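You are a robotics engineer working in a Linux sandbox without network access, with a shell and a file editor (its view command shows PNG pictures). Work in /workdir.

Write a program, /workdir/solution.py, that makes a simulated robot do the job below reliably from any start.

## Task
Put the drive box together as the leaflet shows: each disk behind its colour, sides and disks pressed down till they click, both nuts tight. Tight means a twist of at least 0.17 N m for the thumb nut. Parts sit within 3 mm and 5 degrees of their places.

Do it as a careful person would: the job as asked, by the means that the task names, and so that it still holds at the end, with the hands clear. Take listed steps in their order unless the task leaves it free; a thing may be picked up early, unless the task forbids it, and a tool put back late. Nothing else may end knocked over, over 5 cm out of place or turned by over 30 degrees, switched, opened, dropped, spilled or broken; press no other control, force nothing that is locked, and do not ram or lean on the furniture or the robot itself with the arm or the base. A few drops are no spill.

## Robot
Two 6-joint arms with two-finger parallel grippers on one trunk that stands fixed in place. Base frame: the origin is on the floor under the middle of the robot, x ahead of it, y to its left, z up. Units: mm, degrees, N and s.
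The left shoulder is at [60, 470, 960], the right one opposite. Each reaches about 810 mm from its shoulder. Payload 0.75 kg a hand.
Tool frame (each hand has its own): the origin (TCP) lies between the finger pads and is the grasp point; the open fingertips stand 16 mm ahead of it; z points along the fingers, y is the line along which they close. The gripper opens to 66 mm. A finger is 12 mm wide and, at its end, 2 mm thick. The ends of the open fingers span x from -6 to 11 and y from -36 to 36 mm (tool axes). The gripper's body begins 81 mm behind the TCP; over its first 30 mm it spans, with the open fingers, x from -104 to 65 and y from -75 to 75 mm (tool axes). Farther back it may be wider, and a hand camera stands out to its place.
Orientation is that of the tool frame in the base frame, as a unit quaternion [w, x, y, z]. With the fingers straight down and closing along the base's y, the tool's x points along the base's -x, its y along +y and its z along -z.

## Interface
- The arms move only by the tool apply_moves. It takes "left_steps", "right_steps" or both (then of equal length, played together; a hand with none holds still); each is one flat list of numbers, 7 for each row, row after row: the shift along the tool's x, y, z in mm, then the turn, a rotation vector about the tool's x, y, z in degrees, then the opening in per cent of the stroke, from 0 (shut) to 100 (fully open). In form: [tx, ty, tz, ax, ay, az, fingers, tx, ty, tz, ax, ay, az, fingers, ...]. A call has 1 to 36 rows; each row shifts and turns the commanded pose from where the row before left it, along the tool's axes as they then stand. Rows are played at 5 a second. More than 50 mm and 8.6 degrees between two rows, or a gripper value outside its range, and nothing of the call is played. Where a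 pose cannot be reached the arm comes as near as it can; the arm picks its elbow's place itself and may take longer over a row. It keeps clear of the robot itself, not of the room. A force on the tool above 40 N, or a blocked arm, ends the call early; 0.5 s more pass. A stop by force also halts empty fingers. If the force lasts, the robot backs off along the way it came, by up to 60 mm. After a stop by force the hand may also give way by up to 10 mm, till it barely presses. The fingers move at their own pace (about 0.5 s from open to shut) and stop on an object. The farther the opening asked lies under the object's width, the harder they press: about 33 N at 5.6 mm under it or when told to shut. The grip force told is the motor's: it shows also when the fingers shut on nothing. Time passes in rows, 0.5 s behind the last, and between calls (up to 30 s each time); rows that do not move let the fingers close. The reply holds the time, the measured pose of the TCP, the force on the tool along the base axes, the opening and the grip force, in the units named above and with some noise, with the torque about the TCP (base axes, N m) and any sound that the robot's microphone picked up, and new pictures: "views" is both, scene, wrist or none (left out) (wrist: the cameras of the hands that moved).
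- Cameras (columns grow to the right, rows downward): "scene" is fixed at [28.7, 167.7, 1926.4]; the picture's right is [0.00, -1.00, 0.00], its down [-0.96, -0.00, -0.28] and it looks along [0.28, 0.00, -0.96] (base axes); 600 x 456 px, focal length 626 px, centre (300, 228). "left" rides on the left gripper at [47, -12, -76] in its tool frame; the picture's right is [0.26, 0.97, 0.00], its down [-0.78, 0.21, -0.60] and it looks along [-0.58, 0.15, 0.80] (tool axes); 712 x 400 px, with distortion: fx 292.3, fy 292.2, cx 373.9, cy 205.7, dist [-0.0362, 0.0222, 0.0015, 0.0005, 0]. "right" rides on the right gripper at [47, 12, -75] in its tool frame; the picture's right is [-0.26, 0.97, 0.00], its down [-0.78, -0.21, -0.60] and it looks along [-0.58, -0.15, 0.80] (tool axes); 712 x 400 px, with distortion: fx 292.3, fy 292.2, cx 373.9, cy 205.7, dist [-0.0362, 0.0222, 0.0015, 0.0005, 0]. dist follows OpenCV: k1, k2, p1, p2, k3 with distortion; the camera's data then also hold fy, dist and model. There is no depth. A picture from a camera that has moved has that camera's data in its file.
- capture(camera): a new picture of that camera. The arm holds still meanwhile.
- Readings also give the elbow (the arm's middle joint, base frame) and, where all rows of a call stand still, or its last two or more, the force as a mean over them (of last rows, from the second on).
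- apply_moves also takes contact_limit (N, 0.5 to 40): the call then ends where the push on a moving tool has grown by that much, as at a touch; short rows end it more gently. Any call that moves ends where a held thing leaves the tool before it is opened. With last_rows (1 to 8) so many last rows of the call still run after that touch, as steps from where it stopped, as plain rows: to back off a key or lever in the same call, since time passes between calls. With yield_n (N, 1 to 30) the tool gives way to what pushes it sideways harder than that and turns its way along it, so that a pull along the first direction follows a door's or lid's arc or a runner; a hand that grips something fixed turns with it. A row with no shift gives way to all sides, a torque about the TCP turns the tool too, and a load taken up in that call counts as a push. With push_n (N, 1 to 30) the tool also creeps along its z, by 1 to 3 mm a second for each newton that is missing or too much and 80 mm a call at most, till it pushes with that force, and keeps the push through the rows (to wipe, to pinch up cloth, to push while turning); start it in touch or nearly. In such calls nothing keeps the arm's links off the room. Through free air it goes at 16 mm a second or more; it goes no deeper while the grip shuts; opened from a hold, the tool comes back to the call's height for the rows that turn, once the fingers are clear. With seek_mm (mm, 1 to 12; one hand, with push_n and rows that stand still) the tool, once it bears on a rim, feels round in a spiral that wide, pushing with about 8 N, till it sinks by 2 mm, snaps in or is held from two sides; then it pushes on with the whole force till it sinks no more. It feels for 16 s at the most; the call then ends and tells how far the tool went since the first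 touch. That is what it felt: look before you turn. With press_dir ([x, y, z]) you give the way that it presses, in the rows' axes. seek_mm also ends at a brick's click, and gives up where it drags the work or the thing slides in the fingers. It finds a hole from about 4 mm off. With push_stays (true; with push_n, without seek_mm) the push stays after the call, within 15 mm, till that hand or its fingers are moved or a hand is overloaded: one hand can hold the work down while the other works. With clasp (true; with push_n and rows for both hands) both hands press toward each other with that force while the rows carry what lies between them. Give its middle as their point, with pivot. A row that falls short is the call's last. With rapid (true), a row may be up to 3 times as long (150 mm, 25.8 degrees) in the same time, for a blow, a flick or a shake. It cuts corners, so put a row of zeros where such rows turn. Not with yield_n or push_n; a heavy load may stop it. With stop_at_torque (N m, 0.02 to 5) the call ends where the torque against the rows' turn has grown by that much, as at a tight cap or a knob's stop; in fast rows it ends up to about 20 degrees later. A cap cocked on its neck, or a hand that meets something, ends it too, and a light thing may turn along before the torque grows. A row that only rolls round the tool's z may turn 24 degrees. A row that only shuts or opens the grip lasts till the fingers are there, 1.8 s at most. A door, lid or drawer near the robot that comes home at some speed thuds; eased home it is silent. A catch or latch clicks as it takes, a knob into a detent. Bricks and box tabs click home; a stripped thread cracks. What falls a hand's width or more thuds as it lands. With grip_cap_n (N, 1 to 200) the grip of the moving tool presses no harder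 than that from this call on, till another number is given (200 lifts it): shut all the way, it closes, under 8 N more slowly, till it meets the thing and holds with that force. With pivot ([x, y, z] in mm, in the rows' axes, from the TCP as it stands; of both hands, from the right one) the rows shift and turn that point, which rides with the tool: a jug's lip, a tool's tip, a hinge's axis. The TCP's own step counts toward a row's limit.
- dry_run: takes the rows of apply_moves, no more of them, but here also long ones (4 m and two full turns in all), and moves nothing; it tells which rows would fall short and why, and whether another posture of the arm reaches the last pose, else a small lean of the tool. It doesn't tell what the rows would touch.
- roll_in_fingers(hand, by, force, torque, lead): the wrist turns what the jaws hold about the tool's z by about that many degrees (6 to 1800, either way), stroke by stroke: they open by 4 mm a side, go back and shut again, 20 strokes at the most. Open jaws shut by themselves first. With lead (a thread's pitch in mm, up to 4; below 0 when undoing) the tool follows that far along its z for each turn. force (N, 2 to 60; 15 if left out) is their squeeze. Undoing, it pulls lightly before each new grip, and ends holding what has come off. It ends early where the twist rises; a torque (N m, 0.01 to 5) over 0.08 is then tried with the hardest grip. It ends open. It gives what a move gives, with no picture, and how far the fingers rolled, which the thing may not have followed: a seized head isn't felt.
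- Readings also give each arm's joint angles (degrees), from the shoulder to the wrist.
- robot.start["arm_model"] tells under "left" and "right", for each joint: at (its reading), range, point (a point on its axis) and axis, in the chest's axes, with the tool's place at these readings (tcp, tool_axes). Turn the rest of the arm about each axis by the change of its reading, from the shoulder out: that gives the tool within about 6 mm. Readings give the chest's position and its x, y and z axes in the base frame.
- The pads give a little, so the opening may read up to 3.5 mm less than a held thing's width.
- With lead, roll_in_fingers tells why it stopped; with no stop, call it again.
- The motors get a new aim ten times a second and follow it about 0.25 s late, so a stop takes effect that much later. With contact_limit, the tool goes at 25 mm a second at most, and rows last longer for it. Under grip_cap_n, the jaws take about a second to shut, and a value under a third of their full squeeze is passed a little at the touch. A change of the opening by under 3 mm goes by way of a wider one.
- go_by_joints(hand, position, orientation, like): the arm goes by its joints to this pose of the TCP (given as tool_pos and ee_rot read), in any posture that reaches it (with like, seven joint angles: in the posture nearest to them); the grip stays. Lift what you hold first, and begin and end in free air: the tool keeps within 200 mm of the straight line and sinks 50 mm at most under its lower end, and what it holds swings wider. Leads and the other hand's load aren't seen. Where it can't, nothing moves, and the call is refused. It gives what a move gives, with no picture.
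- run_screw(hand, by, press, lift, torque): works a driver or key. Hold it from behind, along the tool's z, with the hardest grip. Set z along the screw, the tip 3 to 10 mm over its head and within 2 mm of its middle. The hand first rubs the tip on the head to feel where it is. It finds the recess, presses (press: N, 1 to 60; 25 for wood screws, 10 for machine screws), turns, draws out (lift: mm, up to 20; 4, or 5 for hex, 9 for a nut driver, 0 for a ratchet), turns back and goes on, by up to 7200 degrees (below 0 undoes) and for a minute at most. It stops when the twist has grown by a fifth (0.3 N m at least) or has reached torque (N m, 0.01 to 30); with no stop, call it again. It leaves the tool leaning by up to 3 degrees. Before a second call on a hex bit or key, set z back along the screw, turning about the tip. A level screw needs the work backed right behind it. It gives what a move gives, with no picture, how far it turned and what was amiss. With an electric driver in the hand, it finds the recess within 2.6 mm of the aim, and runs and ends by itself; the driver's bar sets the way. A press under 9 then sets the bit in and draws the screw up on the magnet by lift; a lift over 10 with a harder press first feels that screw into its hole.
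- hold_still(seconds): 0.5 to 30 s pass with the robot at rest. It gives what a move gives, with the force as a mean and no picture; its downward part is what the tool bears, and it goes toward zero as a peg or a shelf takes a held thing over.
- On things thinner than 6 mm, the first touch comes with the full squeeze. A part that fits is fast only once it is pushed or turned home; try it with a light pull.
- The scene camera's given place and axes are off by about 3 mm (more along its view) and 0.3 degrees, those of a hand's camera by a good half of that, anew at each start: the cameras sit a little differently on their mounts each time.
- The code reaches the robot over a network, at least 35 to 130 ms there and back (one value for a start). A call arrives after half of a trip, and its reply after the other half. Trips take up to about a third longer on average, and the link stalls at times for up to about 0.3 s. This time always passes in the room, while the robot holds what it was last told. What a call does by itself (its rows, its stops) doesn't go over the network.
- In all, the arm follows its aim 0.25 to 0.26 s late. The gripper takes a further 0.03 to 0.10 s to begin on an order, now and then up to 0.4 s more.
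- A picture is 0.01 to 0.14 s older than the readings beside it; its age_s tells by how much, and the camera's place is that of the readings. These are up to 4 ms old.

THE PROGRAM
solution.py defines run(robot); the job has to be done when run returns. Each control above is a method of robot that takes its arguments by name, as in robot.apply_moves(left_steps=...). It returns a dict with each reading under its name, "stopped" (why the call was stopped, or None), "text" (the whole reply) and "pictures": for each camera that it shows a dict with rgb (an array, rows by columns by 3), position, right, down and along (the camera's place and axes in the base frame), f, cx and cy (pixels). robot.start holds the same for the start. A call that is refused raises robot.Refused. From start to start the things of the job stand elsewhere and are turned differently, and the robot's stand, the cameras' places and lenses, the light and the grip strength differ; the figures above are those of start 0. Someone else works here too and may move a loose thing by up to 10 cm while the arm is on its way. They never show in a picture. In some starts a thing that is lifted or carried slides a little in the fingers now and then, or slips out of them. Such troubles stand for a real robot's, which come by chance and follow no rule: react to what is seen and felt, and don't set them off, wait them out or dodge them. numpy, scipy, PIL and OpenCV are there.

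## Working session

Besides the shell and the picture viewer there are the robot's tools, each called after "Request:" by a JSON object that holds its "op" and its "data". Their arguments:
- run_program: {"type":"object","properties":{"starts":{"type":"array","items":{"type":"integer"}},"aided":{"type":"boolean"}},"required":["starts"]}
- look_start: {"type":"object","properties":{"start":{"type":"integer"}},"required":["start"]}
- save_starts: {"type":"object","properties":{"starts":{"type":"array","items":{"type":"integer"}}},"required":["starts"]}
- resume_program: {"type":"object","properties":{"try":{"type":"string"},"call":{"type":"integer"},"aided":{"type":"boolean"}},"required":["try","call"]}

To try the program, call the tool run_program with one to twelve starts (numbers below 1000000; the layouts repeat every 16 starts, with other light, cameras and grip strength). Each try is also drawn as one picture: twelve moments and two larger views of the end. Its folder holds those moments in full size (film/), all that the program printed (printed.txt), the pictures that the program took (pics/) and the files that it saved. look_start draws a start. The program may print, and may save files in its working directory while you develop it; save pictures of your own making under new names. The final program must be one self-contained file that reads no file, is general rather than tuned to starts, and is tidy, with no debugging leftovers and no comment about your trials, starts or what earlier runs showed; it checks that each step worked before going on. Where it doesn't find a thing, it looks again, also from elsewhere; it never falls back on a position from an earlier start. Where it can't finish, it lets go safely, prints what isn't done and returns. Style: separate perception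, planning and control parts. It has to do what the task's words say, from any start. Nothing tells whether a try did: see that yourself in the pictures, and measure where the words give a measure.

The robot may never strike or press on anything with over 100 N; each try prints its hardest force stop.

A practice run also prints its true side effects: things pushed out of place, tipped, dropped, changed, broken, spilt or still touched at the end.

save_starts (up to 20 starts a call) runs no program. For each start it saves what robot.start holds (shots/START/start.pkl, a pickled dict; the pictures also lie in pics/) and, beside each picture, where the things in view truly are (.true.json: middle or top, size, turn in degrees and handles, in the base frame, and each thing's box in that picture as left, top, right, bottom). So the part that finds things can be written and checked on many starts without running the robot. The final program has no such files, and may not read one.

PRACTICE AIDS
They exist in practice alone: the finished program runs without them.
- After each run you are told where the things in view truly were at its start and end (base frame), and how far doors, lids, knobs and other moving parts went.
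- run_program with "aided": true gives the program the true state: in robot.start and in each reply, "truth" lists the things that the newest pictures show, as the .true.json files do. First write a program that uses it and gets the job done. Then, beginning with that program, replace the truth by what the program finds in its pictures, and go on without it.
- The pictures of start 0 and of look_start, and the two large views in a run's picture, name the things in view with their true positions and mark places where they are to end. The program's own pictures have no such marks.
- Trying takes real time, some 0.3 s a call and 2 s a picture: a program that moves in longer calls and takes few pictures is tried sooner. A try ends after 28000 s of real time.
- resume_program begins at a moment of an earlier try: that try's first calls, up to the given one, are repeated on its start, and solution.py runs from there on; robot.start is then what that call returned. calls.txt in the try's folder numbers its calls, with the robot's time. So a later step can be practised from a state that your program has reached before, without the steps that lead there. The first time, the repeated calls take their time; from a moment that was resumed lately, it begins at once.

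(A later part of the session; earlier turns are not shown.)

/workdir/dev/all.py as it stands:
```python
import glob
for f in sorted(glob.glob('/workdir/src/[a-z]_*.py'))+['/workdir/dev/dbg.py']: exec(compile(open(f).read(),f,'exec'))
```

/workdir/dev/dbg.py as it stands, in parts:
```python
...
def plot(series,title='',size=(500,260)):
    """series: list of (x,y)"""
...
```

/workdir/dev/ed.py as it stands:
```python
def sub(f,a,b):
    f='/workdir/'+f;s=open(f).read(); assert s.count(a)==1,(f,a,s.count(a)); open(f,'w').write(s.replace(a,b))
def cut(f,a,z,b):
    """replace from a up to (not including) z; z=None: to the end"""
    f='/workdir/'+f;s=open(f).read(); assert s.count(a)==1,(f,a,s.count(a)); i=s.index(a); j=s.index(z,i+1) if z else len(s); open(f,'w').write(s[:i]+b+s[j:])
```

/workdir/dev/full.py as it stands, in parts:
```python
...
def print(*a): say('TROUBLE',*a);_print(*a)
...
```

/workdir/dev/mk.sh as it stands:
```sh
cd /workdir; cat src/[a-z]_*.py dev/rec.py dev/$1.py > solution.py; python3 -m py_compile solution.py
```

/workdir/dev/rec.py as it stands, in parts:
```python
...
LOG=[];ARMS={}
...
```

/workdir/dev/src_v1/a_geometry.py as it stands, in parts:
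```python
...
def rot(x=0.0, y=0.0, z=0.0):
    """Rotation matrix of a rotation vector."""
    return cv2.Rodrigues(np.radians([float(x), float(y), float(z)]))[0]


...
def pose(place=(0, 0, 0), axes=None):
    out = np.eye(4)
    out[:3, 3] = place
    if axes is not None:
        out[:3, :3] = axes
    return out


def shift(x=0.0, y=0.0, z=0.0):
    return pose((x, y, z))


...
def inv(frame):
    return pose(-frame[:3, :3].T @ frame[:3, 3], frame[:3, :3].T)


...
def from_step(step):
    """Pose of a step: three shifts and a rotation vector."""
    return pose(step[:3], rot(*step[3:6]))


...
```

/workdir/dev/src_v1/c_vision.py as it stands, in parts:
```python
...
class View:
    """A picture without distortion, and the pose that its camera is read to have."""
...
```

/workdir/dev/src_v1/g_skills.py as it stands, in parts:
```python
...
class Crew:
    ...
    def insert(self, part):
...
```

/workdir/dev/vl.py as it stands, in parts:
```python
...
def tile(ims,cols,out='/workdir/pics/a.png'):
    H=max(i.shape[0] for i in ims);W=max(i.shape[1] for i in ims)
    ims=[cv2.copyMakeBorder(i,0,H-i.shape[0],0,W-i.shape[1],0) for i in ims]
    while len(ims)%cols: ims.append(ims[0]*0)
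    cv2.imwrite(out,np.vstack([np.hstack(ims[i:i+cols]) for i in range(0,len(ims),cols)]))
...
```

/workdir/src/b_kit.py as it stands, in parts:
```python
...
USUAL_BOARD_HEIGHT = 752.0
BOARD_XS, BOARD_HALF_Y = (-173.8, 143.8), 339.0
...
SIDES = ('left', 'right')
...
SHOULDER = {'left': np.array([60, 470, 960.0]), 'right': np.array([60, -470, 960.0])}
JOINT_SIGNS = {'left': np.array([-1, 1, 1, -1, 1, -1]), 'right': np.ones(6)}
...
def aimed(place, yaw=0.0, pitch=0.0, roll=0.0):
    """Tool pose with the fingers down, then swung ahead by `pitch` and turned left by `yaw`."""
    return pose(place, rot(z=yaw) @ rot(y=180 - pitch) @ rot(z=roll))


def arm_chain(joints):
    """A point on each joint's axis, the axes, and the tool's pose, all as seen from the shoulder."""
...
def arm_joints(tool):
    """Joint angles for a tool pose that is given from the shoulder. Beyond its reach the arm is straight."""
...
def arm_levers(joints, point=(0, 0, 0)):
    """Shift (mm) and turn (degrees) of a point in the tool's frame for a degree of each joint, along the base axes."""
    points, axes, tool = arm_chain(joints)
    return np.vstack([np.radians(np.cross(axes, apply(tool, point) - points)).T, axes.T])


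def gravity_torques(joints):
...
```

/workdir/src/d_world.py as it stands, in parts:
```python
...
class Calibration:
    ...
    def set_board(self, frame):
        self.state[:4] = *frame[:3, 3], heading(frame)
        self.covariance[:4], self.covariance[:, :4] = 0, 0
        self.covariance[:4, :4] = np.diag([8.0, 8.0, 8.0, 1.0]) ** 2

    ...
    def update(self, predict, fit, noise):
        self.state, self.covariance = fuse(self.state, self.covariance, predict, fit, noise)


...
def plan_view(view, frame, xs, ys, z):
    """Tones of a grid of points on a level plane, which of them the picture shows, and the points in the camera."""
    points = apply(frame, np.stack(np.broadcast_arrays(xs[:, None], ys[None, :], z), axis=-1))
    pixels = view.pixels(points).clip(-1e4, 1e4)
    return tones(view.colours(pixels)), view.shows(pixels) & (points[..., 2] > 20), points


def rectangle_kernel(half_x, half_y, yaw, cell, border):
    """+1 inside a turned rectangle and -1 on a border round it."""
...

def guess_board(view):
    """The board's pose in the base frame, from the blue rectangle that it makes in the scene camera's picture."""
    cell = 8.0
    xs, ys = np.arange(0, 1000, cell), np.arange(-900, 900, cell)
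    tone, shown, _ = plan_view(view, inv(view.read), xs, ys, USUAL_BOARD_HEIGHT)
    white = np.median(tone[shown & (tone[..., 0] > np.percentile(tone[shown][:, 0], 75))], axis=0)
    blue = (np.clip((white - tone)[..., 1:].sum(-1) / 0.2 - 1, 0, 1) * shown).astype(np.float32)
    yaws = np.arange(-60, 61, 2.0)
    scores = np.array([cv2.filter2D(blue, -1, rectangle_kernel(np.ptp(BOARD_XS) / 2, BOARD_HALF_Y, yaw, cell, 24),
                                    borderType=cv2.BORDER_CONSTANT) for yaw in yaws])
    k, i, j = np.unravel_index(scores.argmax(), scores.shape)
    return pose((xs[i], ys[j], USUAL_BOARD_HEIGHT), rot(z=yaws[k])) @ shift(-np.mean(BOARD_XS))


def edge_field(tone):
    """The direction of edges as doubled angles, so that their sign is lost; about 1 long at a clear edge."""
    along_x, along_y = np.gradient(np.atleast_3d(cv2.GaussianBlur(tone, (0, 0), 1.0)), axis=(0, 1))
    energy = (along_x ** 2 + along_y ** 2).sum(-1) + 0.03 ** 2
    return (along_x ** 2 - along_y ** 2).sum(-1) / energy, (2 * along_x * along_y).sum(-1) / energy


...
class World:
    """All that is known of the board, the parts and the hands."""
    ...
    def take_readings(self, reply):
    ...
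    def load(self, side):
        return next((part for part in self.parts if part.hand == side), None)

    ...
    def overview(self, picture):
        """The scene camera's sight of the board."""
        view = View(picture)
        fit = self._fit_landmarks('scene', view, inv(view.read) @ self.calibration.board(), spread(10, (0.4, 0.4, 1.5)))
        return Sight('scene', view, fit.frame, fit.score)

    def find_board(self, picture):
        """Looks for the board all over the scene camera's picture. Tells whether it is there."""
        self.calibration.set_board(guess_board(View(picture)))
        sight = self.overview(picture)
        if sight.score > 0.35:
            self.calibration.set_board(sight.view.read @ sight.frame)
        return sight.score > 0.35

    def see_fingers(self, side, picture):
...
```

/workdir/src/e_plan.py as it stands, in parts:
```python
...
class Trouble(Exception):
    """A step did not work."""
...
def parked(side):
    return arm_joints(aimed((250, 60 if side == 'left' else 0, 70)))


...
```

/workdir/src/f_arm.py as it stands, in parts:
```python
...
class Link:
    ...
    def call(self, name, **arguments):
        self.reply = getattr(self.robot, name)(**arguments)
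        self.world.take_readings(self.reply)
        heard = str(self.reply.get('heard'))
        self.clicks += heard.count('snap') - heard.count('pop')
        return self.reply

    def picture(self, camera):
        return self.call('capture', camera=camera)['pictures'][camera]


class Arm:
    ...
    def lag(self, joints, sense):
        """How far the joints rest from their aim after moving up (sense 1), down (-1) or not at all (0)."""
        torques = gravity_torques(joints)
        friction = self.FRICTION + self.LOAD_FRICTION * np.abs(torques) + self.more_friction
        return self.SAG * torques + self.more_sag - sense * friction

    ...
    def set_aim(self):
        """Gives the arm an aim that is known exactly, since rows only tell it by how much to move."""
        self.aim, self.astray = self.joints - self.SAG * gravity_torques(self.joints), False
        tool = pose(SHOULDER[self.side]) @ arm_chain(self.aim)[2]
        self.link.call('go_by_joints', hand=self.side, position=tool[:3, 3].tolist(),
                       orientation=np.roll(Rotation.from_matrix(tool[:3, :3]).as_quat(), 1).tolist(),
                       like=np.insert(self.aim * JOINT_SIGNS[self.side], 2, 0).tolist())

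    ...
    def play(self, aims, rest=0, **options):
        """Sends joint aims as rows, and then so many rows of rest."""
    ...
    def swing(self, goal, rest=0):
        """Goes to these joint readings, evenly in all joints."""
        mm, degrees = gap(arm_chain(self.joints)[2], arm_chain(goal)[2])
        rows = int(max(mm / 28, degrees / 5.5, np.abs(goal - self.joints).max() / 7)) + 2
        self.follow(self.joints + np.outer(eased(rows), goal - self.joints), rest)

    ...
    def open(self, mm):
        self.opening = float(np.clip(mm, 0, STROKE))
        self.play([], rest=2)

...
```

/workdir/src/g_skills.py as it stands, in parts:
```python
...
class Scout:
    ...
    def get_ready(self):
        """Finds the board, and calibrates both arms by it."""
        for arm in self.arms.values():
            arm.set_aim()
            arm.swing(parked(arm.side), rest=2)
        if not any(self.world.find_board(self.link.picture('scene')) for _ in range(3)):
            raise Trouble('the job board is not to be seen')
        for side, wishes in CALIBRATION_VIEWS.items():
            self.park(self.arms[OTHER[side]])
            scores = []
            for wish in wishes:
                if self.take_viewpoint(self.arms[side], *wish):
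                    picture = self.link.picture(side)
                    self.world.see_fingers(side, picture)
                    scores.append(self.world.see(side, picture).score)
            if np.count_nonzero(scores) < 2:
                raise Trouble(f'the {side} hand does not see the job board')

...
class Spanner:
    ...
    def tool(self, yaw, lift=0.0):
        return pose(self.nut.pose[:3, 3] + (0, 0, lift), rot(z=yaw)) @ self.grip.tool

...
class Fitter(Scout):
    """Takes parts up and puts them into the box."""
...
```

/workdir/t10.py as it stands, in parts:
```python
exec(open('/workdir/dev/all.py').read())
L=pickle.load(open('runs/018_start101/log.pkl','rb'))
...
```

View /workdir/pics/a.png

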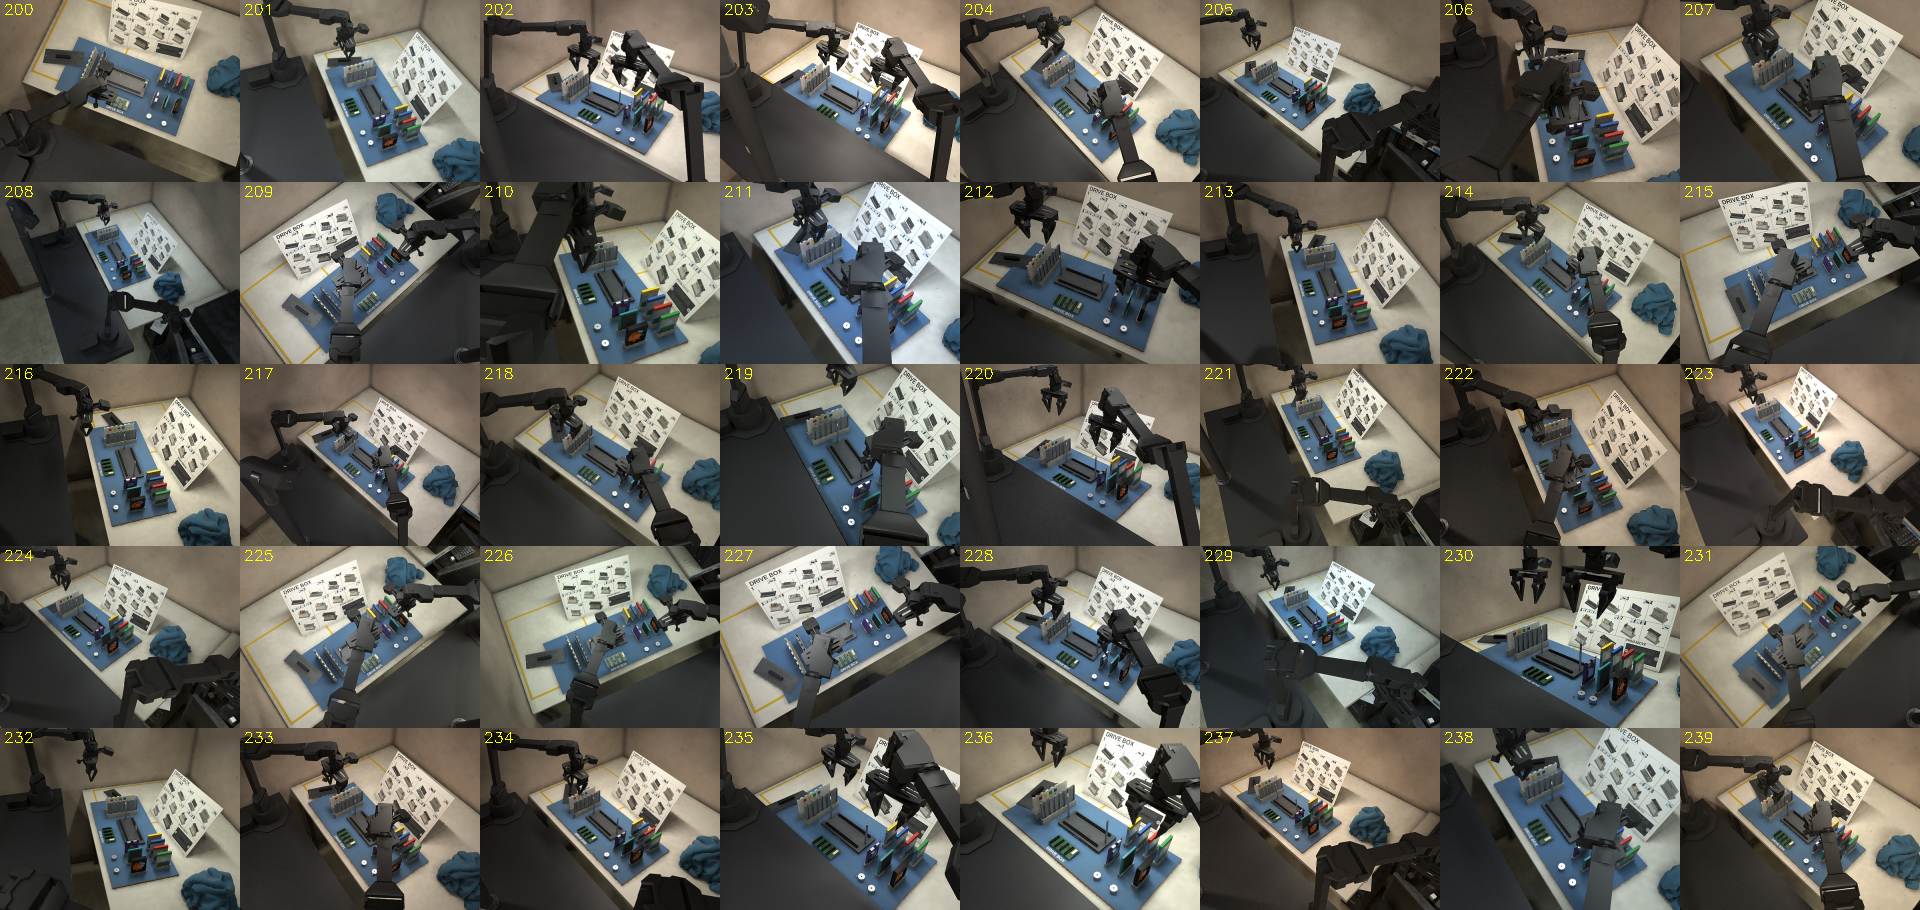

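```bash
cd /workdir && cp -r src dev/src_v2 && cat > /tmp/e.py <<'E'
exec(open('dev/ed.py').read())
cut('src/d_world.py','def guess_board(view):','def edge_field','''def guess_board(view):
    """The board's pose in the base frame, from the blue rectangle that it makes on the pale table."""
    cell = 8.0
    xs, ys = np.arange(0, 1000, cell), np.arange(-900, 900, cell)
    tone, shown, _ = plan_view(view, inv(view.read), xs, ys, USUAL_BOARD_HEIGHT)
    unlike = np.median(tone[shown & (tone[..., 0] > np.percentile(tone[shown][:, 0], 75))], axis=0) - tone
    blue = np.clip(unlike[..., 1:].sum(-1) / 0.2 - 1, 0, 1)
    pale = np.clip(2 - unlike[..., 0] / 0.25, 0, 1) * (1 - blue)
    evidence = ((blue - 0.5 * pale) * shown).astype(np.float32)
    yaws = np.arange(-60, 61, 2.0)
    scores = np.array([cv2.filter2D(evidence, -1, rectangle_kernel(np.ptp(BOARD_XS) / 2, BOARD_HALF_Y, yaw, cell, 24),
                                    borderType=cv2.BORDER_CONSTANT) for yaw in yaws])
    k, i, j = np.unravel_index(scores.argmax(), scores.shape)
    return pose((xs[i], ys[j], USUAL_BOARD_HEIGHT), rot(z=yaws[k])) @ shift(-np.mean(BOARD_XS))


''')
E
python3 /tmp/e.py; cat > t11.py <<'E'
exec(open('dev/all.py').read())
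import json
B={0:(420,225),12:(420,225),1:(420,125),6:(420,125),5:(520,125),8:(520,175),9:(470,175),11:(370,125),13:(470,225)}
def test(tag,s,st):
    w=World();w.take_readings(st);p=st['pictures']['scene'];tr=np.r_[B.get(s%16,(470,125)),752,0]
    w.calibration.set_board(guess_board(View(p)));g=w.calibration.state[:4]-tr
    S=w.overview(p);w.calibration.set_board(S.view.read@S.frame)
    return f'{tag}:{g.round().astype(int)[[0,1,3]].tolist()}>{(w.calibration.state[:4]-tr).round().astype(int).tolist()}{S.score:.2f}'.replace(' ','')
print(*[test(s,s,pickle.load(open(f'shots/{s}/start.pkl','rb'))) for s in [*range(16),*range(200,240)]])
for d in sorted(glob.glob('runs/018*')+glob.glob('runs/011*')):
    L=load(d[5:]);i=next(i for i,l in enumerate(L) if i and 'scene' in l.get('pictures',{}))
    st={};[st.update(l) for l in L[:i+1]]
    print(test(d[5:],int(d.split('start')[1]),st),end=' ')
E
time python3 t11.py
```

```text
0:[3,-5,0]>[2,-1,7,0]0.77 1:[3,15,0]>[1,10,-3,0]0.76 2:[-7,-9,0]>[-4,-3,0,0]0.75 3:[1,-1,0]>[-2,-1,-2,0]0.76 4:[-7,-1,0]>[-4,-3,0,0]0.85 5:[-1,-17,0]>[-4,-10,1,0]0.81 6:[-5,-1,0]>[-2,0,0,0]0.76 7:[1,-1,0]>[3,0,6,0]0.82 8:[-1,-3,0]>[-2,3,1,0]0.84 9:[1,5,0]>[2,7,0,0]0.78 10:[-15,-9,0]>[-11,2,-3,0]0.81 11:[5,-1,0]>[7,0,0,0]0.76 12:[3,3,0]>[2,3,-1,0]0.83 13:[-7,-13,0]>[-1,-5,-3,0]0.81 14:[-7,-9,0]>[-5,-3,1,0]0.82 15:[-15,-9,0]>[-4,-1,-8,0]0.83 200:[7,5,0]>[7,5,-1,0]0.82 201:[9,-3,0]>[5,-1,6,0]0.82 202:[-7,-1,0]>[-4,0,0,0]0.78 203:[-3,-1,0]>[-4,0,1,0]0.79 204:[3,3,0]>[1,1,3,0]0.83 205:[1,-5,0]>[0,1,2,0]0.82 206:[1,-1,0]>[0,2,3,0]0.83 207:[1,-1,0]>[1,0,1,0]0.88 208:[-5,-13,0]>[-2,-7,1,0]0.79 209:[3,7,0]>[2,6,-1,0]0.79 210:[1,-9,0]>[2,-1,-3,0]0.81 211:[1,-9,0]>[2,-3,-2,0]0.85 212:[1,7,0]>[-2,6,2,0]0.85 213:[-1,-1,0]>[-1,-1,6,0]0.83 214:[-5,7,0]>[-3,7,-3,0]0.82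 215:[1,-1,0]>[1,1,-2,0]0.74 216:[-1,5,0]>[-2,4,7,0]0.84 217:[1,5,0]>[-3,-1,8,0]0.82 218:[1,-9,0]>[2,-7,4,0]0.81 219:[-3,-9,0]>[-4,0,-4,0]0.82 220:[-5,-13,0]>[-1,-4,0,0]0.81 221:[9,-13,0]>[6,-5,2,0]0.83 222:[1,-9,0]>[0,-3,-4,0]0.79 223:[1,-1,0]>[1,-1,2,0]0.79 224:[-5,3,0]>[-2,2,4,0]0.84 225:[-5,-9,0]>[-4,-7,0,0]0.80 226:[-7,-1,0]>[-4,-3,-3,0]0.77 227:[1,-9,0]>[-3,-7,-1,0]0.75 228:[-7,-1,0]>[-2,3,-2,0]0.79 229:[-1,-9,0]>[-4,-6,3,0]0.84 230:[-5,-9,0]>[5,2,-5,0]0.80 231:[-7,-9,0]>[-5,-7,4,0]0.77 232:[7,-3,0]>[4,0,1,0]0.82 233:[-7,-3,0]>[-7,-4,7,0]0.83 234:[-7,-9,0]>[0,0,-4,0]0.79 235:[5,-1,0]>[-1,-3,0,0]0.81 236:[-5,-5,0]>[0,-6,-3,0]0.81 237:[-7,-5,0]>[-5,1,-3,0]0.83 238:[-7,7,0]>[-4,3,7,0]0.84 239:[1,-1,0]>[-3,3,3,0]0.85
011_start0:[3,-5,0]>[2,-1,8,0]0.78 011_start3:[1,-1,0]>[-1,-1,-2,0]0.80 011_start5:[-1,-8,2]>[-5,-10,2,0]0.80 011_start8:[-1,-3,0]>[-2,3,1,0]0.84 018_start101:[-1,-9,0]>[-4,-2,0,0]0.82 018_start102:[-5,-1,0]>[-1,1,-4,0]0.82 018_start104:[-1,-2,2]>[-6,-2,1,0]0.83 018_start105:[1,-3,0]>[1,-2,-3,0]0.78 018_start107:[-11,-9,0]>[-9,-2,-2,0]0.74 018_start108:[-5,-5,0]>[-6,1,1,0]0.82 018_start109:[-7,-13,0]>[-6,0,-5,0]0.88 018_start98:[-7,-1,0]>[-6,-2,0,0]0.81 
real	0m42.273s
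user	0m51.861s
sys	0m1.110s
```

```bash
cd /workdir && cat > /tmp/e.py <<'E'
exec(open('dev/ed.py').read())
sub('src/d_world.py','''        if sight.score > 0.35:
            self.calibration.set_board(sight.view.read @ sight.frame)
        return sight.score > 0.35
''','''        self.calibration.set_board(sight.view.read @ sight.frame)
        return sight.score > self.GOOD_FIT
''')
sub('src/g_skills.py','''        for arm in self.arms.values():
            arm.set_aim()
            arm.swing(parked(arm.side), rest=2)
        if not any(self.world.find_board(self.link.picture('scene')) for _ in range(3)):
            raise Trouble('the job board is not to be seen')
''','''        found = self.world.find_board(self.link.picture('scene'))
        for arm in self.arms.values():
            arm.set_aim()
        for waist in (0, 30, -20):
            for arm in self.arms.values():
                arm.swing(parked(arm.side) + (waist, 0, 0, 0, 0, 0), rest=2)
            if found or self.world.find_board(self.link.picture('scene')):
                break
        else:
            raise Trouble('the job board is not to be seen')
''')
E
python3 /tmp/e.py; cat > t12.py <<'E'
exec(open('dev/all.py').read())
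D={}
for d in sorted(glob.glob('runs/018*')):
    L=load(d[5:]);rows=[];last={}
    for i,l in enumerate(L):
        if 'aim' in l:
            s=l['side']
            if s in last:
                p=last[s];rows.append(dict(i=i,side=s,aim=l['aim'],q=l['q'],sense=l['sense'],q0=p['q'],aim0=p['aim'],dt=l['time_s']-max(x.get('time_s',0) for x in L[max(0,i-4):i]),F=np.array(l[s+'_contact_force']),M=np.array(l[s+'_moment']),w=l[s+'_width'],g=l[s+'_grip_force'],tool=l['tool'],tq=gravity_torques(l['q'])))
            last[s]=l
    if len(rows)>50: D[d[5:]]=rows
pickle.dump(D,open('dev/lag.pkl','wb'))
E
python3 t12.py; cat > t13.py <<'E'
exec(open('dev/all.py').read())
D=pickle.load(open('dev/lag.pkl','rb'))
for j in range(6):
  print('joint',j)
  for run,rows in D.items():
    out=[]
    for s in SIDES:
        R=[r for r in rows if r['side']==s and r['g']<3 and r['w']>5 and abs(r['q'][j]-r['q0'][j])>1 and r['sense'][j]==np.sign(r['q'][j]-r['q0'][j])]
        y=np.array([r['q'][j]-r['aim'][j] for r in R]);t=np.array([r['tq'][j] for r in R]);se=np.array([r['sense'][j] for r in R])
        A=np.c_[t,-se,-se*abs(t)]
        w=np.ones(len(y))
        for _ in range(8):
            c=np.linalg.solve(A.T@(A*w[:,None])+1e-2*np.eye(3),A.T@(w*y));e=y-A@c;w=1/(1+(e/.1)**2)
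        out.append(f'{len(y)} {c.round(2)} e{np.median(abs(e)):.2f}/{np.percentile(abs(e),90):.2f}')
    print('  ',run[9:],*out)
E
python3 t13.py
```

```text
joint 0
   101 38 [0.   0.12 0.  ] e0.10/0.21 47 [0.   0.05 0.  ] e0.14/0.31
   102 35 [0.   0.23 0.  ] e0.13/0.31 45 [0.   0.16 0.  ] e0.07/0.32
   104 59 [0.   0.18 0.  ] e0.09/0.22 51 [0.   0.13 0.  ] e0.14/0.35
   105 36 [0.   0.08 0.  ] e0.09/0.22 45 [0.  0.1 0. ] e0.09/0.32
   107 37 [0.   0.13 0.  ] e0.10/0.30 42 [0.   0.16 0.  ] e0.10/0.19
   108 29 [0.   0.15 0.  ] e0.11/0.23 33 [0.   0.07 0.  ] e0.09/0.29
   98 60 [0.  0.1 0. ] e0.11/0.33 53 [0.   0.13 0.  ] e0.07/0.30
joint 1
   101 55 [0.17 0.06 0.11] e0.10/0.41 53 [0.16 0.32 0.07] e0.09/0.25
   102 77 [0.19 0.1  0.1 ] e0.28/0.69 52 [ 0.18 -0.03  0.11] e0.11/0.31
   104 95 [0.15 0.01 0.12] e0.14/0.50 58 [0.16 0.1  0.1 ] e0.12/0.33
   105 76 [0.15 0.17 0.1 ] e0.13/0.32 52 [0.16 0.39 0.06] e0.10/0.27
   107 82 [ 0.13 -0.09  0.13] e0.20/0.77 48 [0.15 0.47 0.03] e0.10/0.24
   108 74 [ 0.15 -0.    0.12] e0.11/0.45 38 [ 0.17 -0.01  0.1 ] e0.12/0.25
   98 98 [0.16 0.42 0.06] e0.30/1.42 61 [0.17 0.32 0.07] e0.10/0.30
joint 2
   101 54 [ 0.16  0.51 -0.04] e0.22/0.71 53 [ 0.12  0.55 -0.04] e0.19/0.43
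   102 73 [ 0.11 -0.17  0.13] e0.24/0.90 44 [ 0.1   1.25 -0.27] e0.18/0.47
   104 95 [ 0.14 -0.04  0.12] e0.25/0.77 53 [0.15 0.05 0.14] e0.15/0.54
   105 74 [ 0.11 -0.15  0.14] e0.15/0.75 47 [ 0.12  0.55 -0.01] e0.18/0.42
   107 79 [ 0.16  0.74 -0.08] e0.31/0.85 42 [ 0.15 -0.14  0.13] e0.09/0.32
   108 71 [0.15 0.22 0.01] e0.20/0.61 36 [0.12 0.3  0.01] e0.14/0.49
   98 103 [ 0.23  0.79 -0.09] e0.39/1.06 59 [ 0.07  0.34 -0.02] e0.15/0.51
joint 3
   101 35 [ 0.56 -0.    0.46] e0.08/0.27 34 [0.1  0.1  0.44] e0.15/0.35
   102 32 [0.34 0.1  0.26] e0.30/0.78 46 [0.31 0.11 0.09] e0.13/0.41
   104 61 [0.33 0.01 0.23] e0.11/0.35 49 [ 1.24  0.14 -0.09] e0.14/0.37
   105 34 [ 0.95  0.07 -0.03] e0.13/0.39 39 [-0.01  0.13  0.21] e0.13/0.43
   107 35 [0.37 0.11 0.19] e0.11/0.38 43 [0.44 0.18 0.25] e0.12/0.25
   108 27 [0.24 0.1  0.14] e0.11/0.29 34 [ 0.94  0.06 -0.47] e0.13/0.42
   98 58 [0.57 0.03 0.4 ] e0.21/0.51 50 [-0.46  0.11  1.3 ] e0.11/0.54
joint 4
   101 57 [-0.86  0.1   0.91] e0.15/0.42 50 [ 0.64  0.27 -0.48] e0.23/0.49
   102 74 [0.04 0.15 0.3 ] e0.27/0.52 52 [ 0.19  0.41 -0.45] e0.11/0.38
   104 97 [ 0.68  0.26 -0.33] e0.18/0.60 55 [ 0.34  0.19 -0.05] e0.16/0.38
   105 75 [ 0.99  0.12 -0.29] e0.17/0.44 52 [ 0.42  0.23 -0.32] e0.13/0.37
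   107 91 [-0.04  0.18 -0.03] e0.20/0.93 48 [-0.05  0.26 -0.37] e0.09/0.33
   108 78 [-0.7   0.02  0.97] e0.17/0.56 37 [ 0.28  0.28 -0.23] e0.12/0.35
   98 123 [-0.53  0.17  0.39] e0.39/0.96 60 [ 0.89  0.33 -0.41] e0.16/0.45
joint 5
   101 40 [ 0.09  0.11 -0.04] e0.18/0.61 44 [0.07 0.1  0.03] e0.22/0.66
   102 61 [-0.06  0.41 -0.04] e0.36/0.77 41 [-0.04  0.2  -0.  ] e0.16/0.62
   104 76 [0.08 0.19 0.07] e0.18/0.43 48 [-0.07  0.21  0.03] e0.19/0.73
   105 60 [ 0.24  0.24 -0.06] e0.22/0.63 39 [0.04 0.19 0.04] e0.25/0.48
   107 61 [-0.29  0.19  0.02] e0.27/0.73 40 [-0.02  0.09 -0.01] e0.19/0.50
   108 59 [-0.02  0.28  0.01] e0.34/0.79 31 [-0.13  0.24 -0.05] e0.19/0.48
   98 77 [-0.01  0.15  0.02] e0.28/0.85 44 [ 0.   0.2 -0. ] e0.27/0.60
```

```bash
cd /workdir && grep -h "CHECKPOINT lid" runs/018*/trace.txt | cut -c1-40; cat > t13.py <<'E'
exec(open('dev/all.py').read())
D=pickle.load(open('dev/lag.pkl','rb'))
ims=[]
for run in ('018_start101','018_start105'):
  for j in (0,1,2,4):
    R=[r for r in D[run] if r['side']=='left' and r['i']<400]
    ser=[]
    for sg in (1,-1):
        S=[r for r in R if sg*(r['q'][j]-r['q0'][j])>.15]
        ser.append(([r['i'] for r in S],np.clip([r['q'][j]-r['aim'][j]-(0,.16,.13,0,0)[j]*r['tq'][j] for r in S],-1.2,1.2)))
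    ims.append(plot(ser,f'{run} j{j}',(900,230)))
tile(ims,2)
E
python3 t13.py
```

```text
[466] CHECKPOINT lid in 854.9 [421.73 12
[474] CHECKPOINT lid in 901.7 [519.56 17
[459] CHECKPOINT lid in 852.1 [465.81 17
[445] CHECKPOINT lid in 816.9 [369.62 12
[442] CHECKPOINT lid in 788.1 [420.43 22
[530] CHECKPOINT lid in 961.0 [468.52 12
```

View /workdir/pics/a.png

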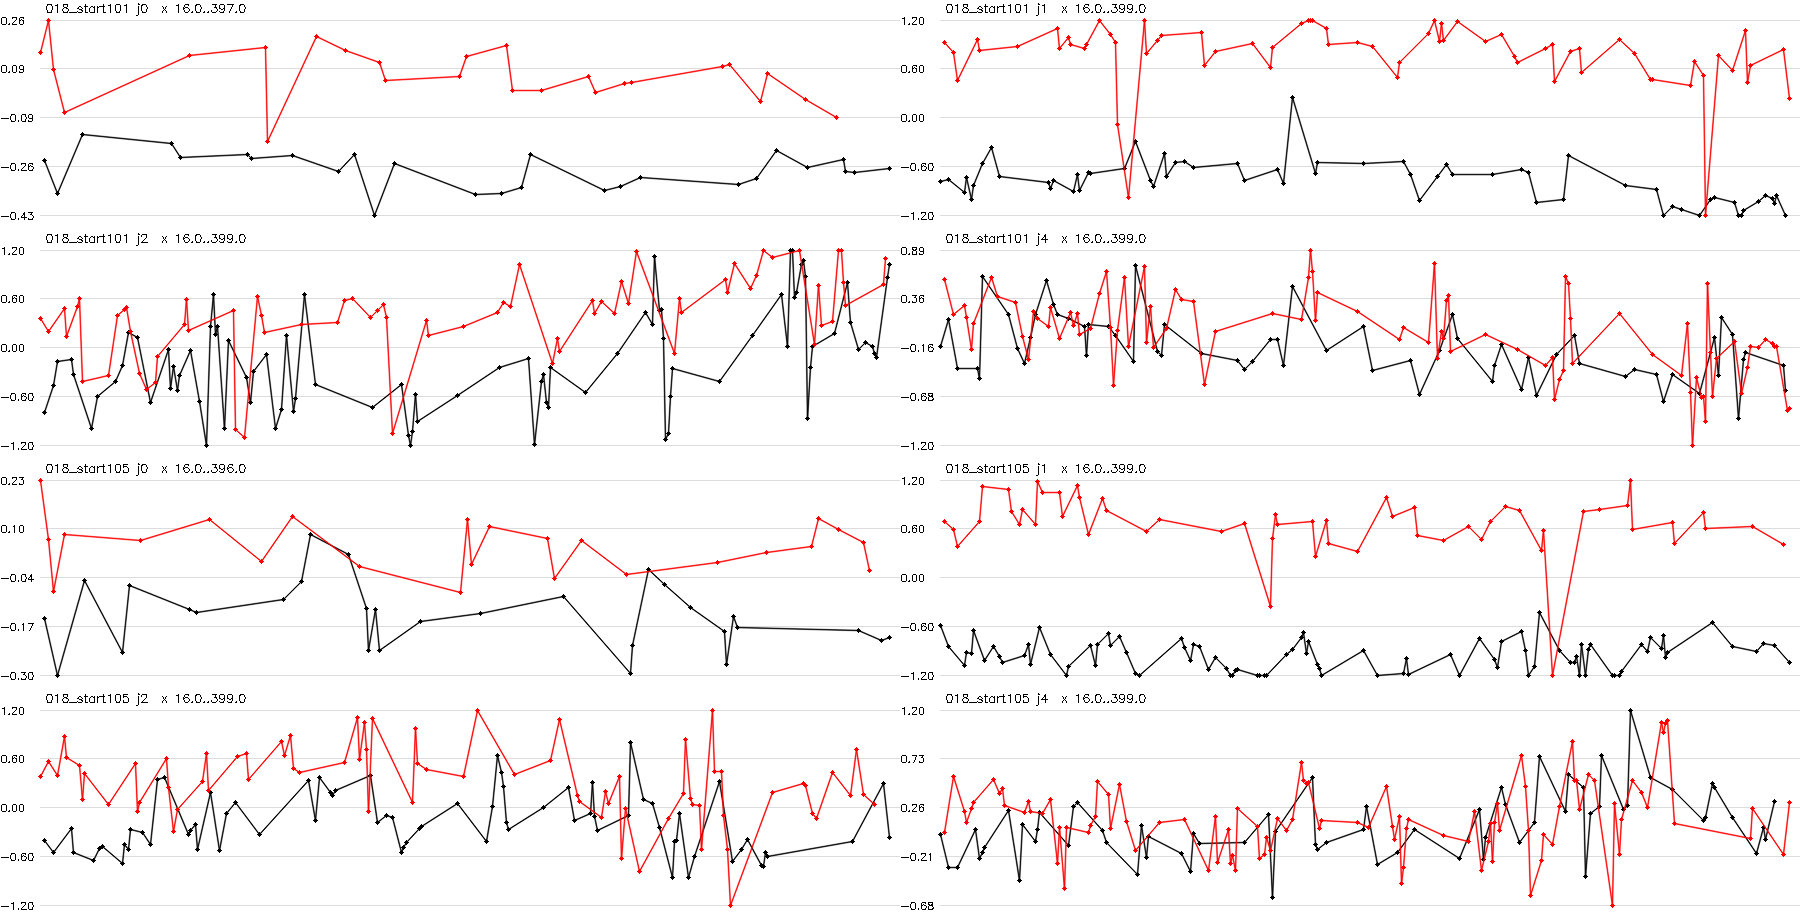

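```bash
cd /workdir && sed -n 1,8p runs/018_start101/calls.txt | cut -c1-400; cat > t13.py <<'E'
exec(open('dev/all.py').read())
D=pickle.load(open('dev/lag.pkl','rb'))
ims=[]
for run in ('018_start101','018_start105'):
  R=[r for r in D[run] if r['side']=='left' and r['i']<440]
  tau=np.array([(lambda J:np.degrees(J[:3]).T@r['F']/1000+J[3:].T@r['M'])(arm_levers(r['q'])) for r in R])
  d=np.array([r['q']-r['aim'] for r in R]);tq=np.array([r['tq'] for r in R]);I=np.array([r['i'] for r in R])
  for j in (0,1,2,4):
    m=I<120
    A=np.c_[tau[:,j],tq[:,j]];c=np.linalg.lstsq(A[m],d[m,j],rcond=None)[0];print(run,j,c,np.std((d[:,j]-A@c)[m]).round(2))
    ims.append(plot([(I,d[:,j]-A@c)],f'{run} j{j}',(900,230)))
tile(ims,2)
E
python3 t13.py
```

```text
1 0.9 s go_by_joints
2 5.0 s apply_moves
3 5.8 s go_by_joints
4 8.8 s apply_moves
5 8.9 s capture
6 14.1 s apply_moves
7 14.2 s capture
8 19.4 s apply_moves
018_start101 0 [0.03 0.  ] 0.14
018_start101 1 [0.24 0.14] 0.73
018_start101 2 [0.09 0.08] 0.41
018_start101 4 [0.01 0.96] 0.29
018_start105 0 [0.03 0.  ] 0.09
018_start105 1 [0.36 0.12] 0.63
018_start105 2 [0.14 0.13] 0.29
018_start105 4 [0.03 1.18] 0.24
```

View /workdir/pics/a.png

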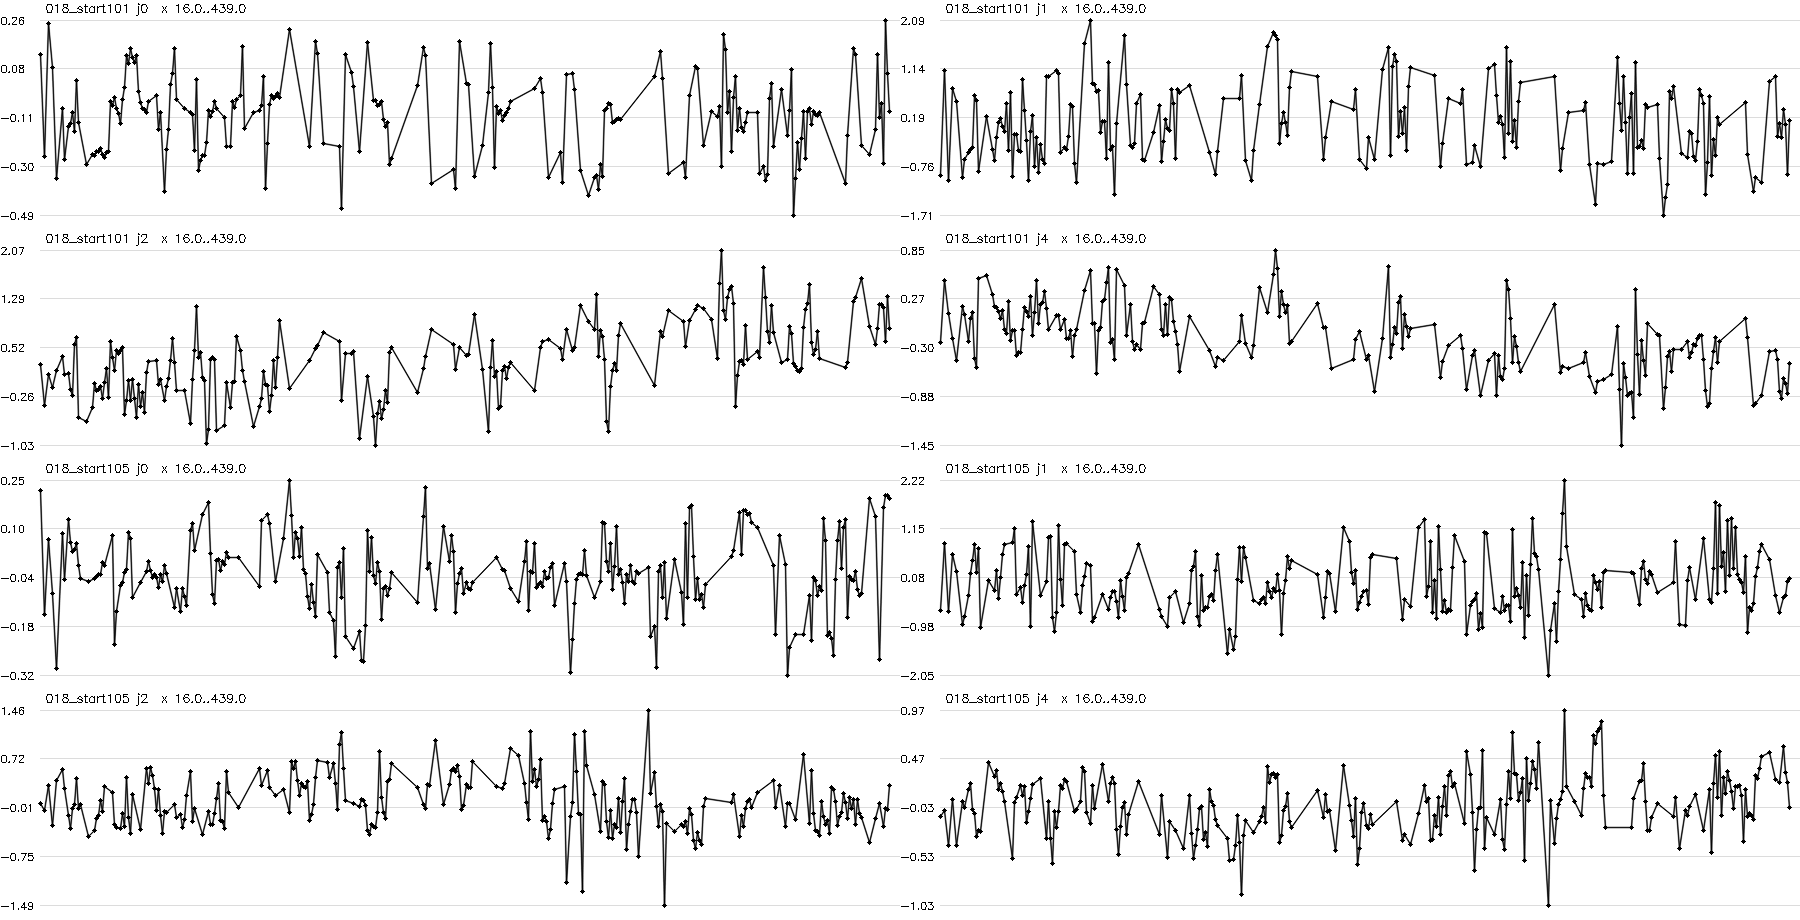

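```bash
cd /workdir && cat > t13.py <<'E'
exec(open('dev/all.py').read())
D=pickle.load(open('dev/lag.pkl','rb'))
def Jinv(q):
    T=arm_chain(q)[2];P=shift(350,0,0)
    return np.array([arm_joints(P@from_step(e)@inv(P)@T)-arm_joints(T) for e in np.eye(6)*.01]).T*100
for run,rows in D.items():
  for s in SIDES:
    A=[];y=[];J=[]
    R=[r for r in rows if r['side']==s and r['i']<440]
    for r in R:
        if r['w']<5: continue
        Ji=Jinv(r['aim'])
        for j in range(6):
            if abs(r['q'][j]-r['q0'][j])>1.5 and r['sense'][j]==np.sign(r['q'][j]-r['q0'][j]):
                a=np.zeros((6,3));se=r['sense'][j];t=r['tq'][j];a[j]=t,-se,-se*abs(t);u=r['i']/440
                A.append(np.r_[a.ravel(),Ji[j]*(1-u),Ji[j]*u]);y.append(r['q'][j]-r['aim'][j]);J.append(j)
    A=np.array(A);y=np.array(y);J=np.array(J);out=[]
    for B in (A[:,:18],np.c_[A[:,:18],A[:,18:24]+A[:,24:]],A):
        w=np.ones(len(y))
        for _ in range(8):
            c=np.linalg.solve(B.T@(B*w[:,None])+3e-3*np.eye(B.shape[1]),B.T@(w*y));e=y-B@c;w=1/(1+(e/.15)**2)
        out.append(''.join('%d'%min(9,round(np.median(abs(e[J==j]))*50)) for j in range(6)))
    print(run[9:],s[0],*out,c[18:24].round(1).tolist(),c[24:].round(1).tolist())
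E
python3 t13.py
```

```text
101 l 569698 269697 269677 [0.4, -1.0, 0.4, -0.1, -0.1, 0.0] [0.1, 0.0, -1.3, 0.1, -0.1, -0.2]
101 r 847789 448789 349559 [0.1, 0.1, 0.5, -0.1, -0.1, -0.0] [1.5, -0.9, -2.1, 0.1, 0.3, 0.0]
102 l 999999 799798 579976 [-0.7, -0.3, 0.6, 0.0, 0.1, 0.1] [1.4, -1.1, -7.8, -0.3, 0.8, -0.1]
102 r 368777 268669 256559 [0.0, 0.4, 0.4, 0.2, -0.2, -0.0] [0.5, 0.9, -0.7, -0.0, -0.0, -0.1]
104 l 659699 369699 269599 [-0.4, 0.3, -0.4, 0.1, 0.1, -0.1] [0.1, -0.6, 2.1, 0.2, -0.1, -0.1]
104 r 768789 467689 466688 [0.1, -0.3, -0.5, -0.0, -0.0, 0.1] [-0.9, 0.6, 0.3, -0.2, 0.1, 0.1]
105 l 479698 379599 369589 [-0.1, 0.3, 0.2, 0.0, -0.1, -0.1] [-0.8, -0.2, 1.2, -0.1, 0.1, -0.0]
105 r 468669 467669 445579 [-0.6, 0.1, -1.3, 0.0, 0.0, -0.1] [1.5, 0.3, -0.7, 0.1, 0.2, 0.1]
107 l 599599 489599 379488 [0.2, 0.2, -1.0, 0.1, 0.2, -0.2] [2.2, 2.0, 0.4, 0.2, -0.0, -0.1]
107 r 345769 345559 346559 [-0.6, -0.5, -0.3, 0.0, 0.1, -0.1] [0.7, 0.6, -0.6, -0.0, 0.1, 0.2]
108 l 579587 359786 448776 [-1.0, 0.4, -1.1, 0.0, 0.2, 0.0] [1.0, 0.4, -1.6, -0.1, -0.0, -0.0]
108 r 576659 585449 565549 [-0.8, 0.1, 0.4, -0.0, -0.0, -0.1] [0.5, 0.5, 0.4, -0.1, -0.3, 0.0]
98 l 599799 599599 499499 [-0.1, -0.7, 0.6, -0.4, -0.3, 0.0] [0.3, 1.4, -9.9, 1.4, 0.9, -0.1]
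98 r 367799 356779 356789 [-0.5, 1.0, 0.6, 0.1, 0.1, -0.1] [0.5, 0.3, 0.3, 0.0, -0.0, -0.0]
```

```bash
cd /workdir && cat > dev/e11.py <<'E'

def absolute(arm,aim):
    arm.aim=aim;tool = pose(SHOULDER[arm.side]) @ arm_chain(aim)[2]
    arm.link.call('go_by_joints', hand=arm.side, position=tool[:3, 3].tolist(),
                       orientation=np.roll(Rotation.from_matrix(tool[:3, :3]).as_quat(), 1).tolist(),
                       like=np.insert(aim * JOINT_SIGNS[arm.side], 2, 0).tolist())
def run(robot):
    LOG.append(dict(robot.start));out=[]
    try:
        c=Fitter(robot);a=c.arms['left'];a.set_aim();c.arms['right'].set_aim();c.arms['right'].swing(parked('right'))
        q=arm_joints(aimed((440,-270,60),0,40));print(q)
        a.swing(q,3);base=a.aim.copy()
        for mode in ('rel','abs'):
            absolute(a,base)
            for step,n in ((.06,14),(-.06,22)):
                for k in range(n):
                    aim=a.aim+step*np.array([1,2.5,2,1.5,1.5,1.5])
                    if mode=='rel': a.play([aim],rest=2)
                    else: absolute(a,aim)
                    out.append((mode,aim-base,a.joints-base,LOG[-1]['time_s'],LOG[-1]['left_joint angles']))
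        absolute(a,base)
        for k in range(10):
            a.play([],rest=2);out.append(('still',a.aim-base,a.joints-base,LOG[-1]['time_s'],LOG[-1]['left_joint angles']))
    except Exception: traceback.print_exc()
    pickle.dump(out,open('out.pkl','wb'))
E
sh dev/mk.sh e11
```

```text
(no output)
```

Request:
{"op": "run_program", "data": {"starts": [101,102], "aided": true}}

```text
start 101: the program ran to its end; ended at 93 s after 89 calls; force stops 0; side effects: none; picture: runs/021_start101/film.png
truly, at the start (base frame, mm): backplane board middle [400.0, 125.0, 764.0], turned -90.0 degrees; fan cassette middle [480.0, -161.0, 802.0], turned -90.0 degrees; dust filter middle [480.0, -101.0, 802.0], turned -90.0 degrees; controller card middle [480.0, -47.0, 802.0], turned -90.0 degrees; drive box lid middle [536.0, 484.0, 761.0], turned 57.0 degrees; front side panel middle [515.0, 327.0, 807.0], turned 0.0 degrees; rear side panel middle [515.0, 278.0, 807.0], turned 0.0 degrees; red disk drive middle [600.0, -119.0, 805.0], turned -90.0 degrees; yellow disk drive middle [600.0, -35.0, 805.0], turned -90.0 degrees; green disk drive middle [600.0, -161.0, 805.0], turned -90.0 degrees; blue disk drive middle [600.0, -77.0, 805.0], turned -90.0 degrees; thumb nut middle [390.0, -50.0, 760.0], turned -90.0 degrees; thumb nut middle [406.0, -117.0, 760.0], turned -175.0 degrees; drive box base middle [520.0, 125.0, 821.0], turned -90.0 degrees; blue job board middle [505.0, 125.0, 762.0], turned -90.0 degrees
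truly, at the end (base frame, mm): backplane board middle [400.0, 125.0, 764.0], turned -90.0 degrees; fan cassette middle [480.0, -161.0, 802.0], turned -90.0 degrees; dust filter middle [480.0, -101.0, 802.0], turned -90.0 degrees; controller card middle [480.0, -47.0, 802.0], turned -90.0 degrees; drive box lid middle [536.0, 484.0, 761.0], turned 57.0 degrees; front side panel middle [515.0, 327.0, 807.0], turned 0.0 degrees; rear side panel middle [515.0, 278.0, 807.0], turned 0.0 degrees; red disk drive middle [600.0, -119.0, 805.0], turned -90.0 degrees; yellow disk drive middle [600.0, -35.0, 805.0], turned -90.0 degrees; green disk drive middle [600.0, -161.0, 805.0], turned -90.0 degrees; blue disk drive middle [600.0, -77.0, 805.0], turned -90.0 degrees; thumb nut middle [390.0, -50.0, 760.0], turned -90.0 degrees; thumb nut middle [406.0, -117.0, 760.0], turned -175.0 degrees; drive box base middle [520.0, 125.0, 821.0], turned -90.0 degrees; blue job board middle [505.0, 125.0, 762.0], turned -90.0 degrees; drive box leaflet middle [821.0, 108.0, 873.0], turned -86.0 degrees
[-40.91  11.91  91.24  33.52  49.66 -56.78]

start 102: the program ran to its end; ended at 92 s after 89 calls; force stops 0; side effects: none; picture: runs/021_start102/film.png
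truly, at the start (base frame, mm): backplane board middle [300.0, 125.0, 764.0], turned -90.0 degrees; fan cassette middle [380.0, -161.0, 802.0], turned -90.0 degrees; dust filter middle [380.0, -101.0, 802.0], turned -90.0 degrees; controller card middle [380.0, -47.0, 802.0], turned -90.0 degrees; drive box lid middle [419.0, 505.0, 759.0], turned -56.0 degrees; front side panel middle [415.0, 327.0, 807.0], turned 0.0 degrees; rear side panel middle [415.0, 278.0, 807.0], turned 0.0 degrees; red disk drive middle [500.0, -119.0, 805.0], turned -90.0 degrees; yellow disk drive middle [500.0, -35.0, 805.0], turned -90.0 degrees; green disk drive middle [500.0, -161.0, 805.0], turned -90.0 degrees; blue disk drive middle [500.0, -77.0, 805.0], turned -90.0 degrees; thumb nut middle [310.0, -65.0, 760.0], turned -179.0 degrees; thumb nut middle [312.0, -109.0, 760.0], turned -88.0 degrees; drive box base middle [420.0, 125.0, 821.0], turned -90.0 degrees; blue job board middle [405.0, 125.0, 762.0], turned -90.0 degrees; drive box leaflet middle [711.0, 28.0, 873.0], turned -84.0 degrees
truly, at the end (base frame, mm): backplane board middle [300.0, 125.0, 764.0], turned -90.0 degrees; fan cassette middle [380.0, -161.0, 802.0], turned -90.0 degrees; dust filter middle [380.0, -101.0, 802.0], turned -90.0 degrees; controller card middle [380.0, -47.0, 802.0], turned -90.0 degrees; drive box lid middle [419.0, 505.0, 759.0], turned -56.0 degrees; front side panel middle [415.0, 327.0, 807.0], turned 0.0 degrees; rear side panel middle [415.0, 278.0, 807.0], turned 0.0 degrees; red disk drive middle [500.0, -119.0, 805.0], turned -90.0 degrees; yellow disk drive middle [500.0, -35.0, 805.0], turned -90.0 degrees; green disk drive middle [500.0, -161.0, 805.0], turned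 -90.0 degrees; blue disk drive middle [500.0, -77.0, 805.0], turned -90.0 degrees; thumb nut middle [310.0, -65.0, 760.0], turned -179.0 degrees; thumb nut middle [312.0, -109.0, 760.0], turned -88.0 degrees; drive box base middle [420.0, 125.0, 821.0], turned -90.0 degrees; blue job board middle [405.0, 125.0, 762.0], turned -90.0 degrees; drive box leaflet middle [711.0, 28.0, 873.0], turned -84.0 degrees
[-40.91  11.91  91.24  33.52  49.66 -56.78]
```

```bash
cd /workdir && cat > t14.py <<'E'
exec(open('dev/all.py').read())
ims=[]
for j in range(6):
  for run in ('021_start101','021_start102'):
    O=pickle.load(open(f'runs/{run}/out.pkl','rb'))
    ims.append(plot([([o[1][j] for o in O if o[0]==m],[o[2][j] for o in O if o[0]==m]) for m in ('rel','abs','still')],f'{run} j{j}',(460,300)))
tile(ims,4)
E
python3 t14.py
```

```text
(no output)
```

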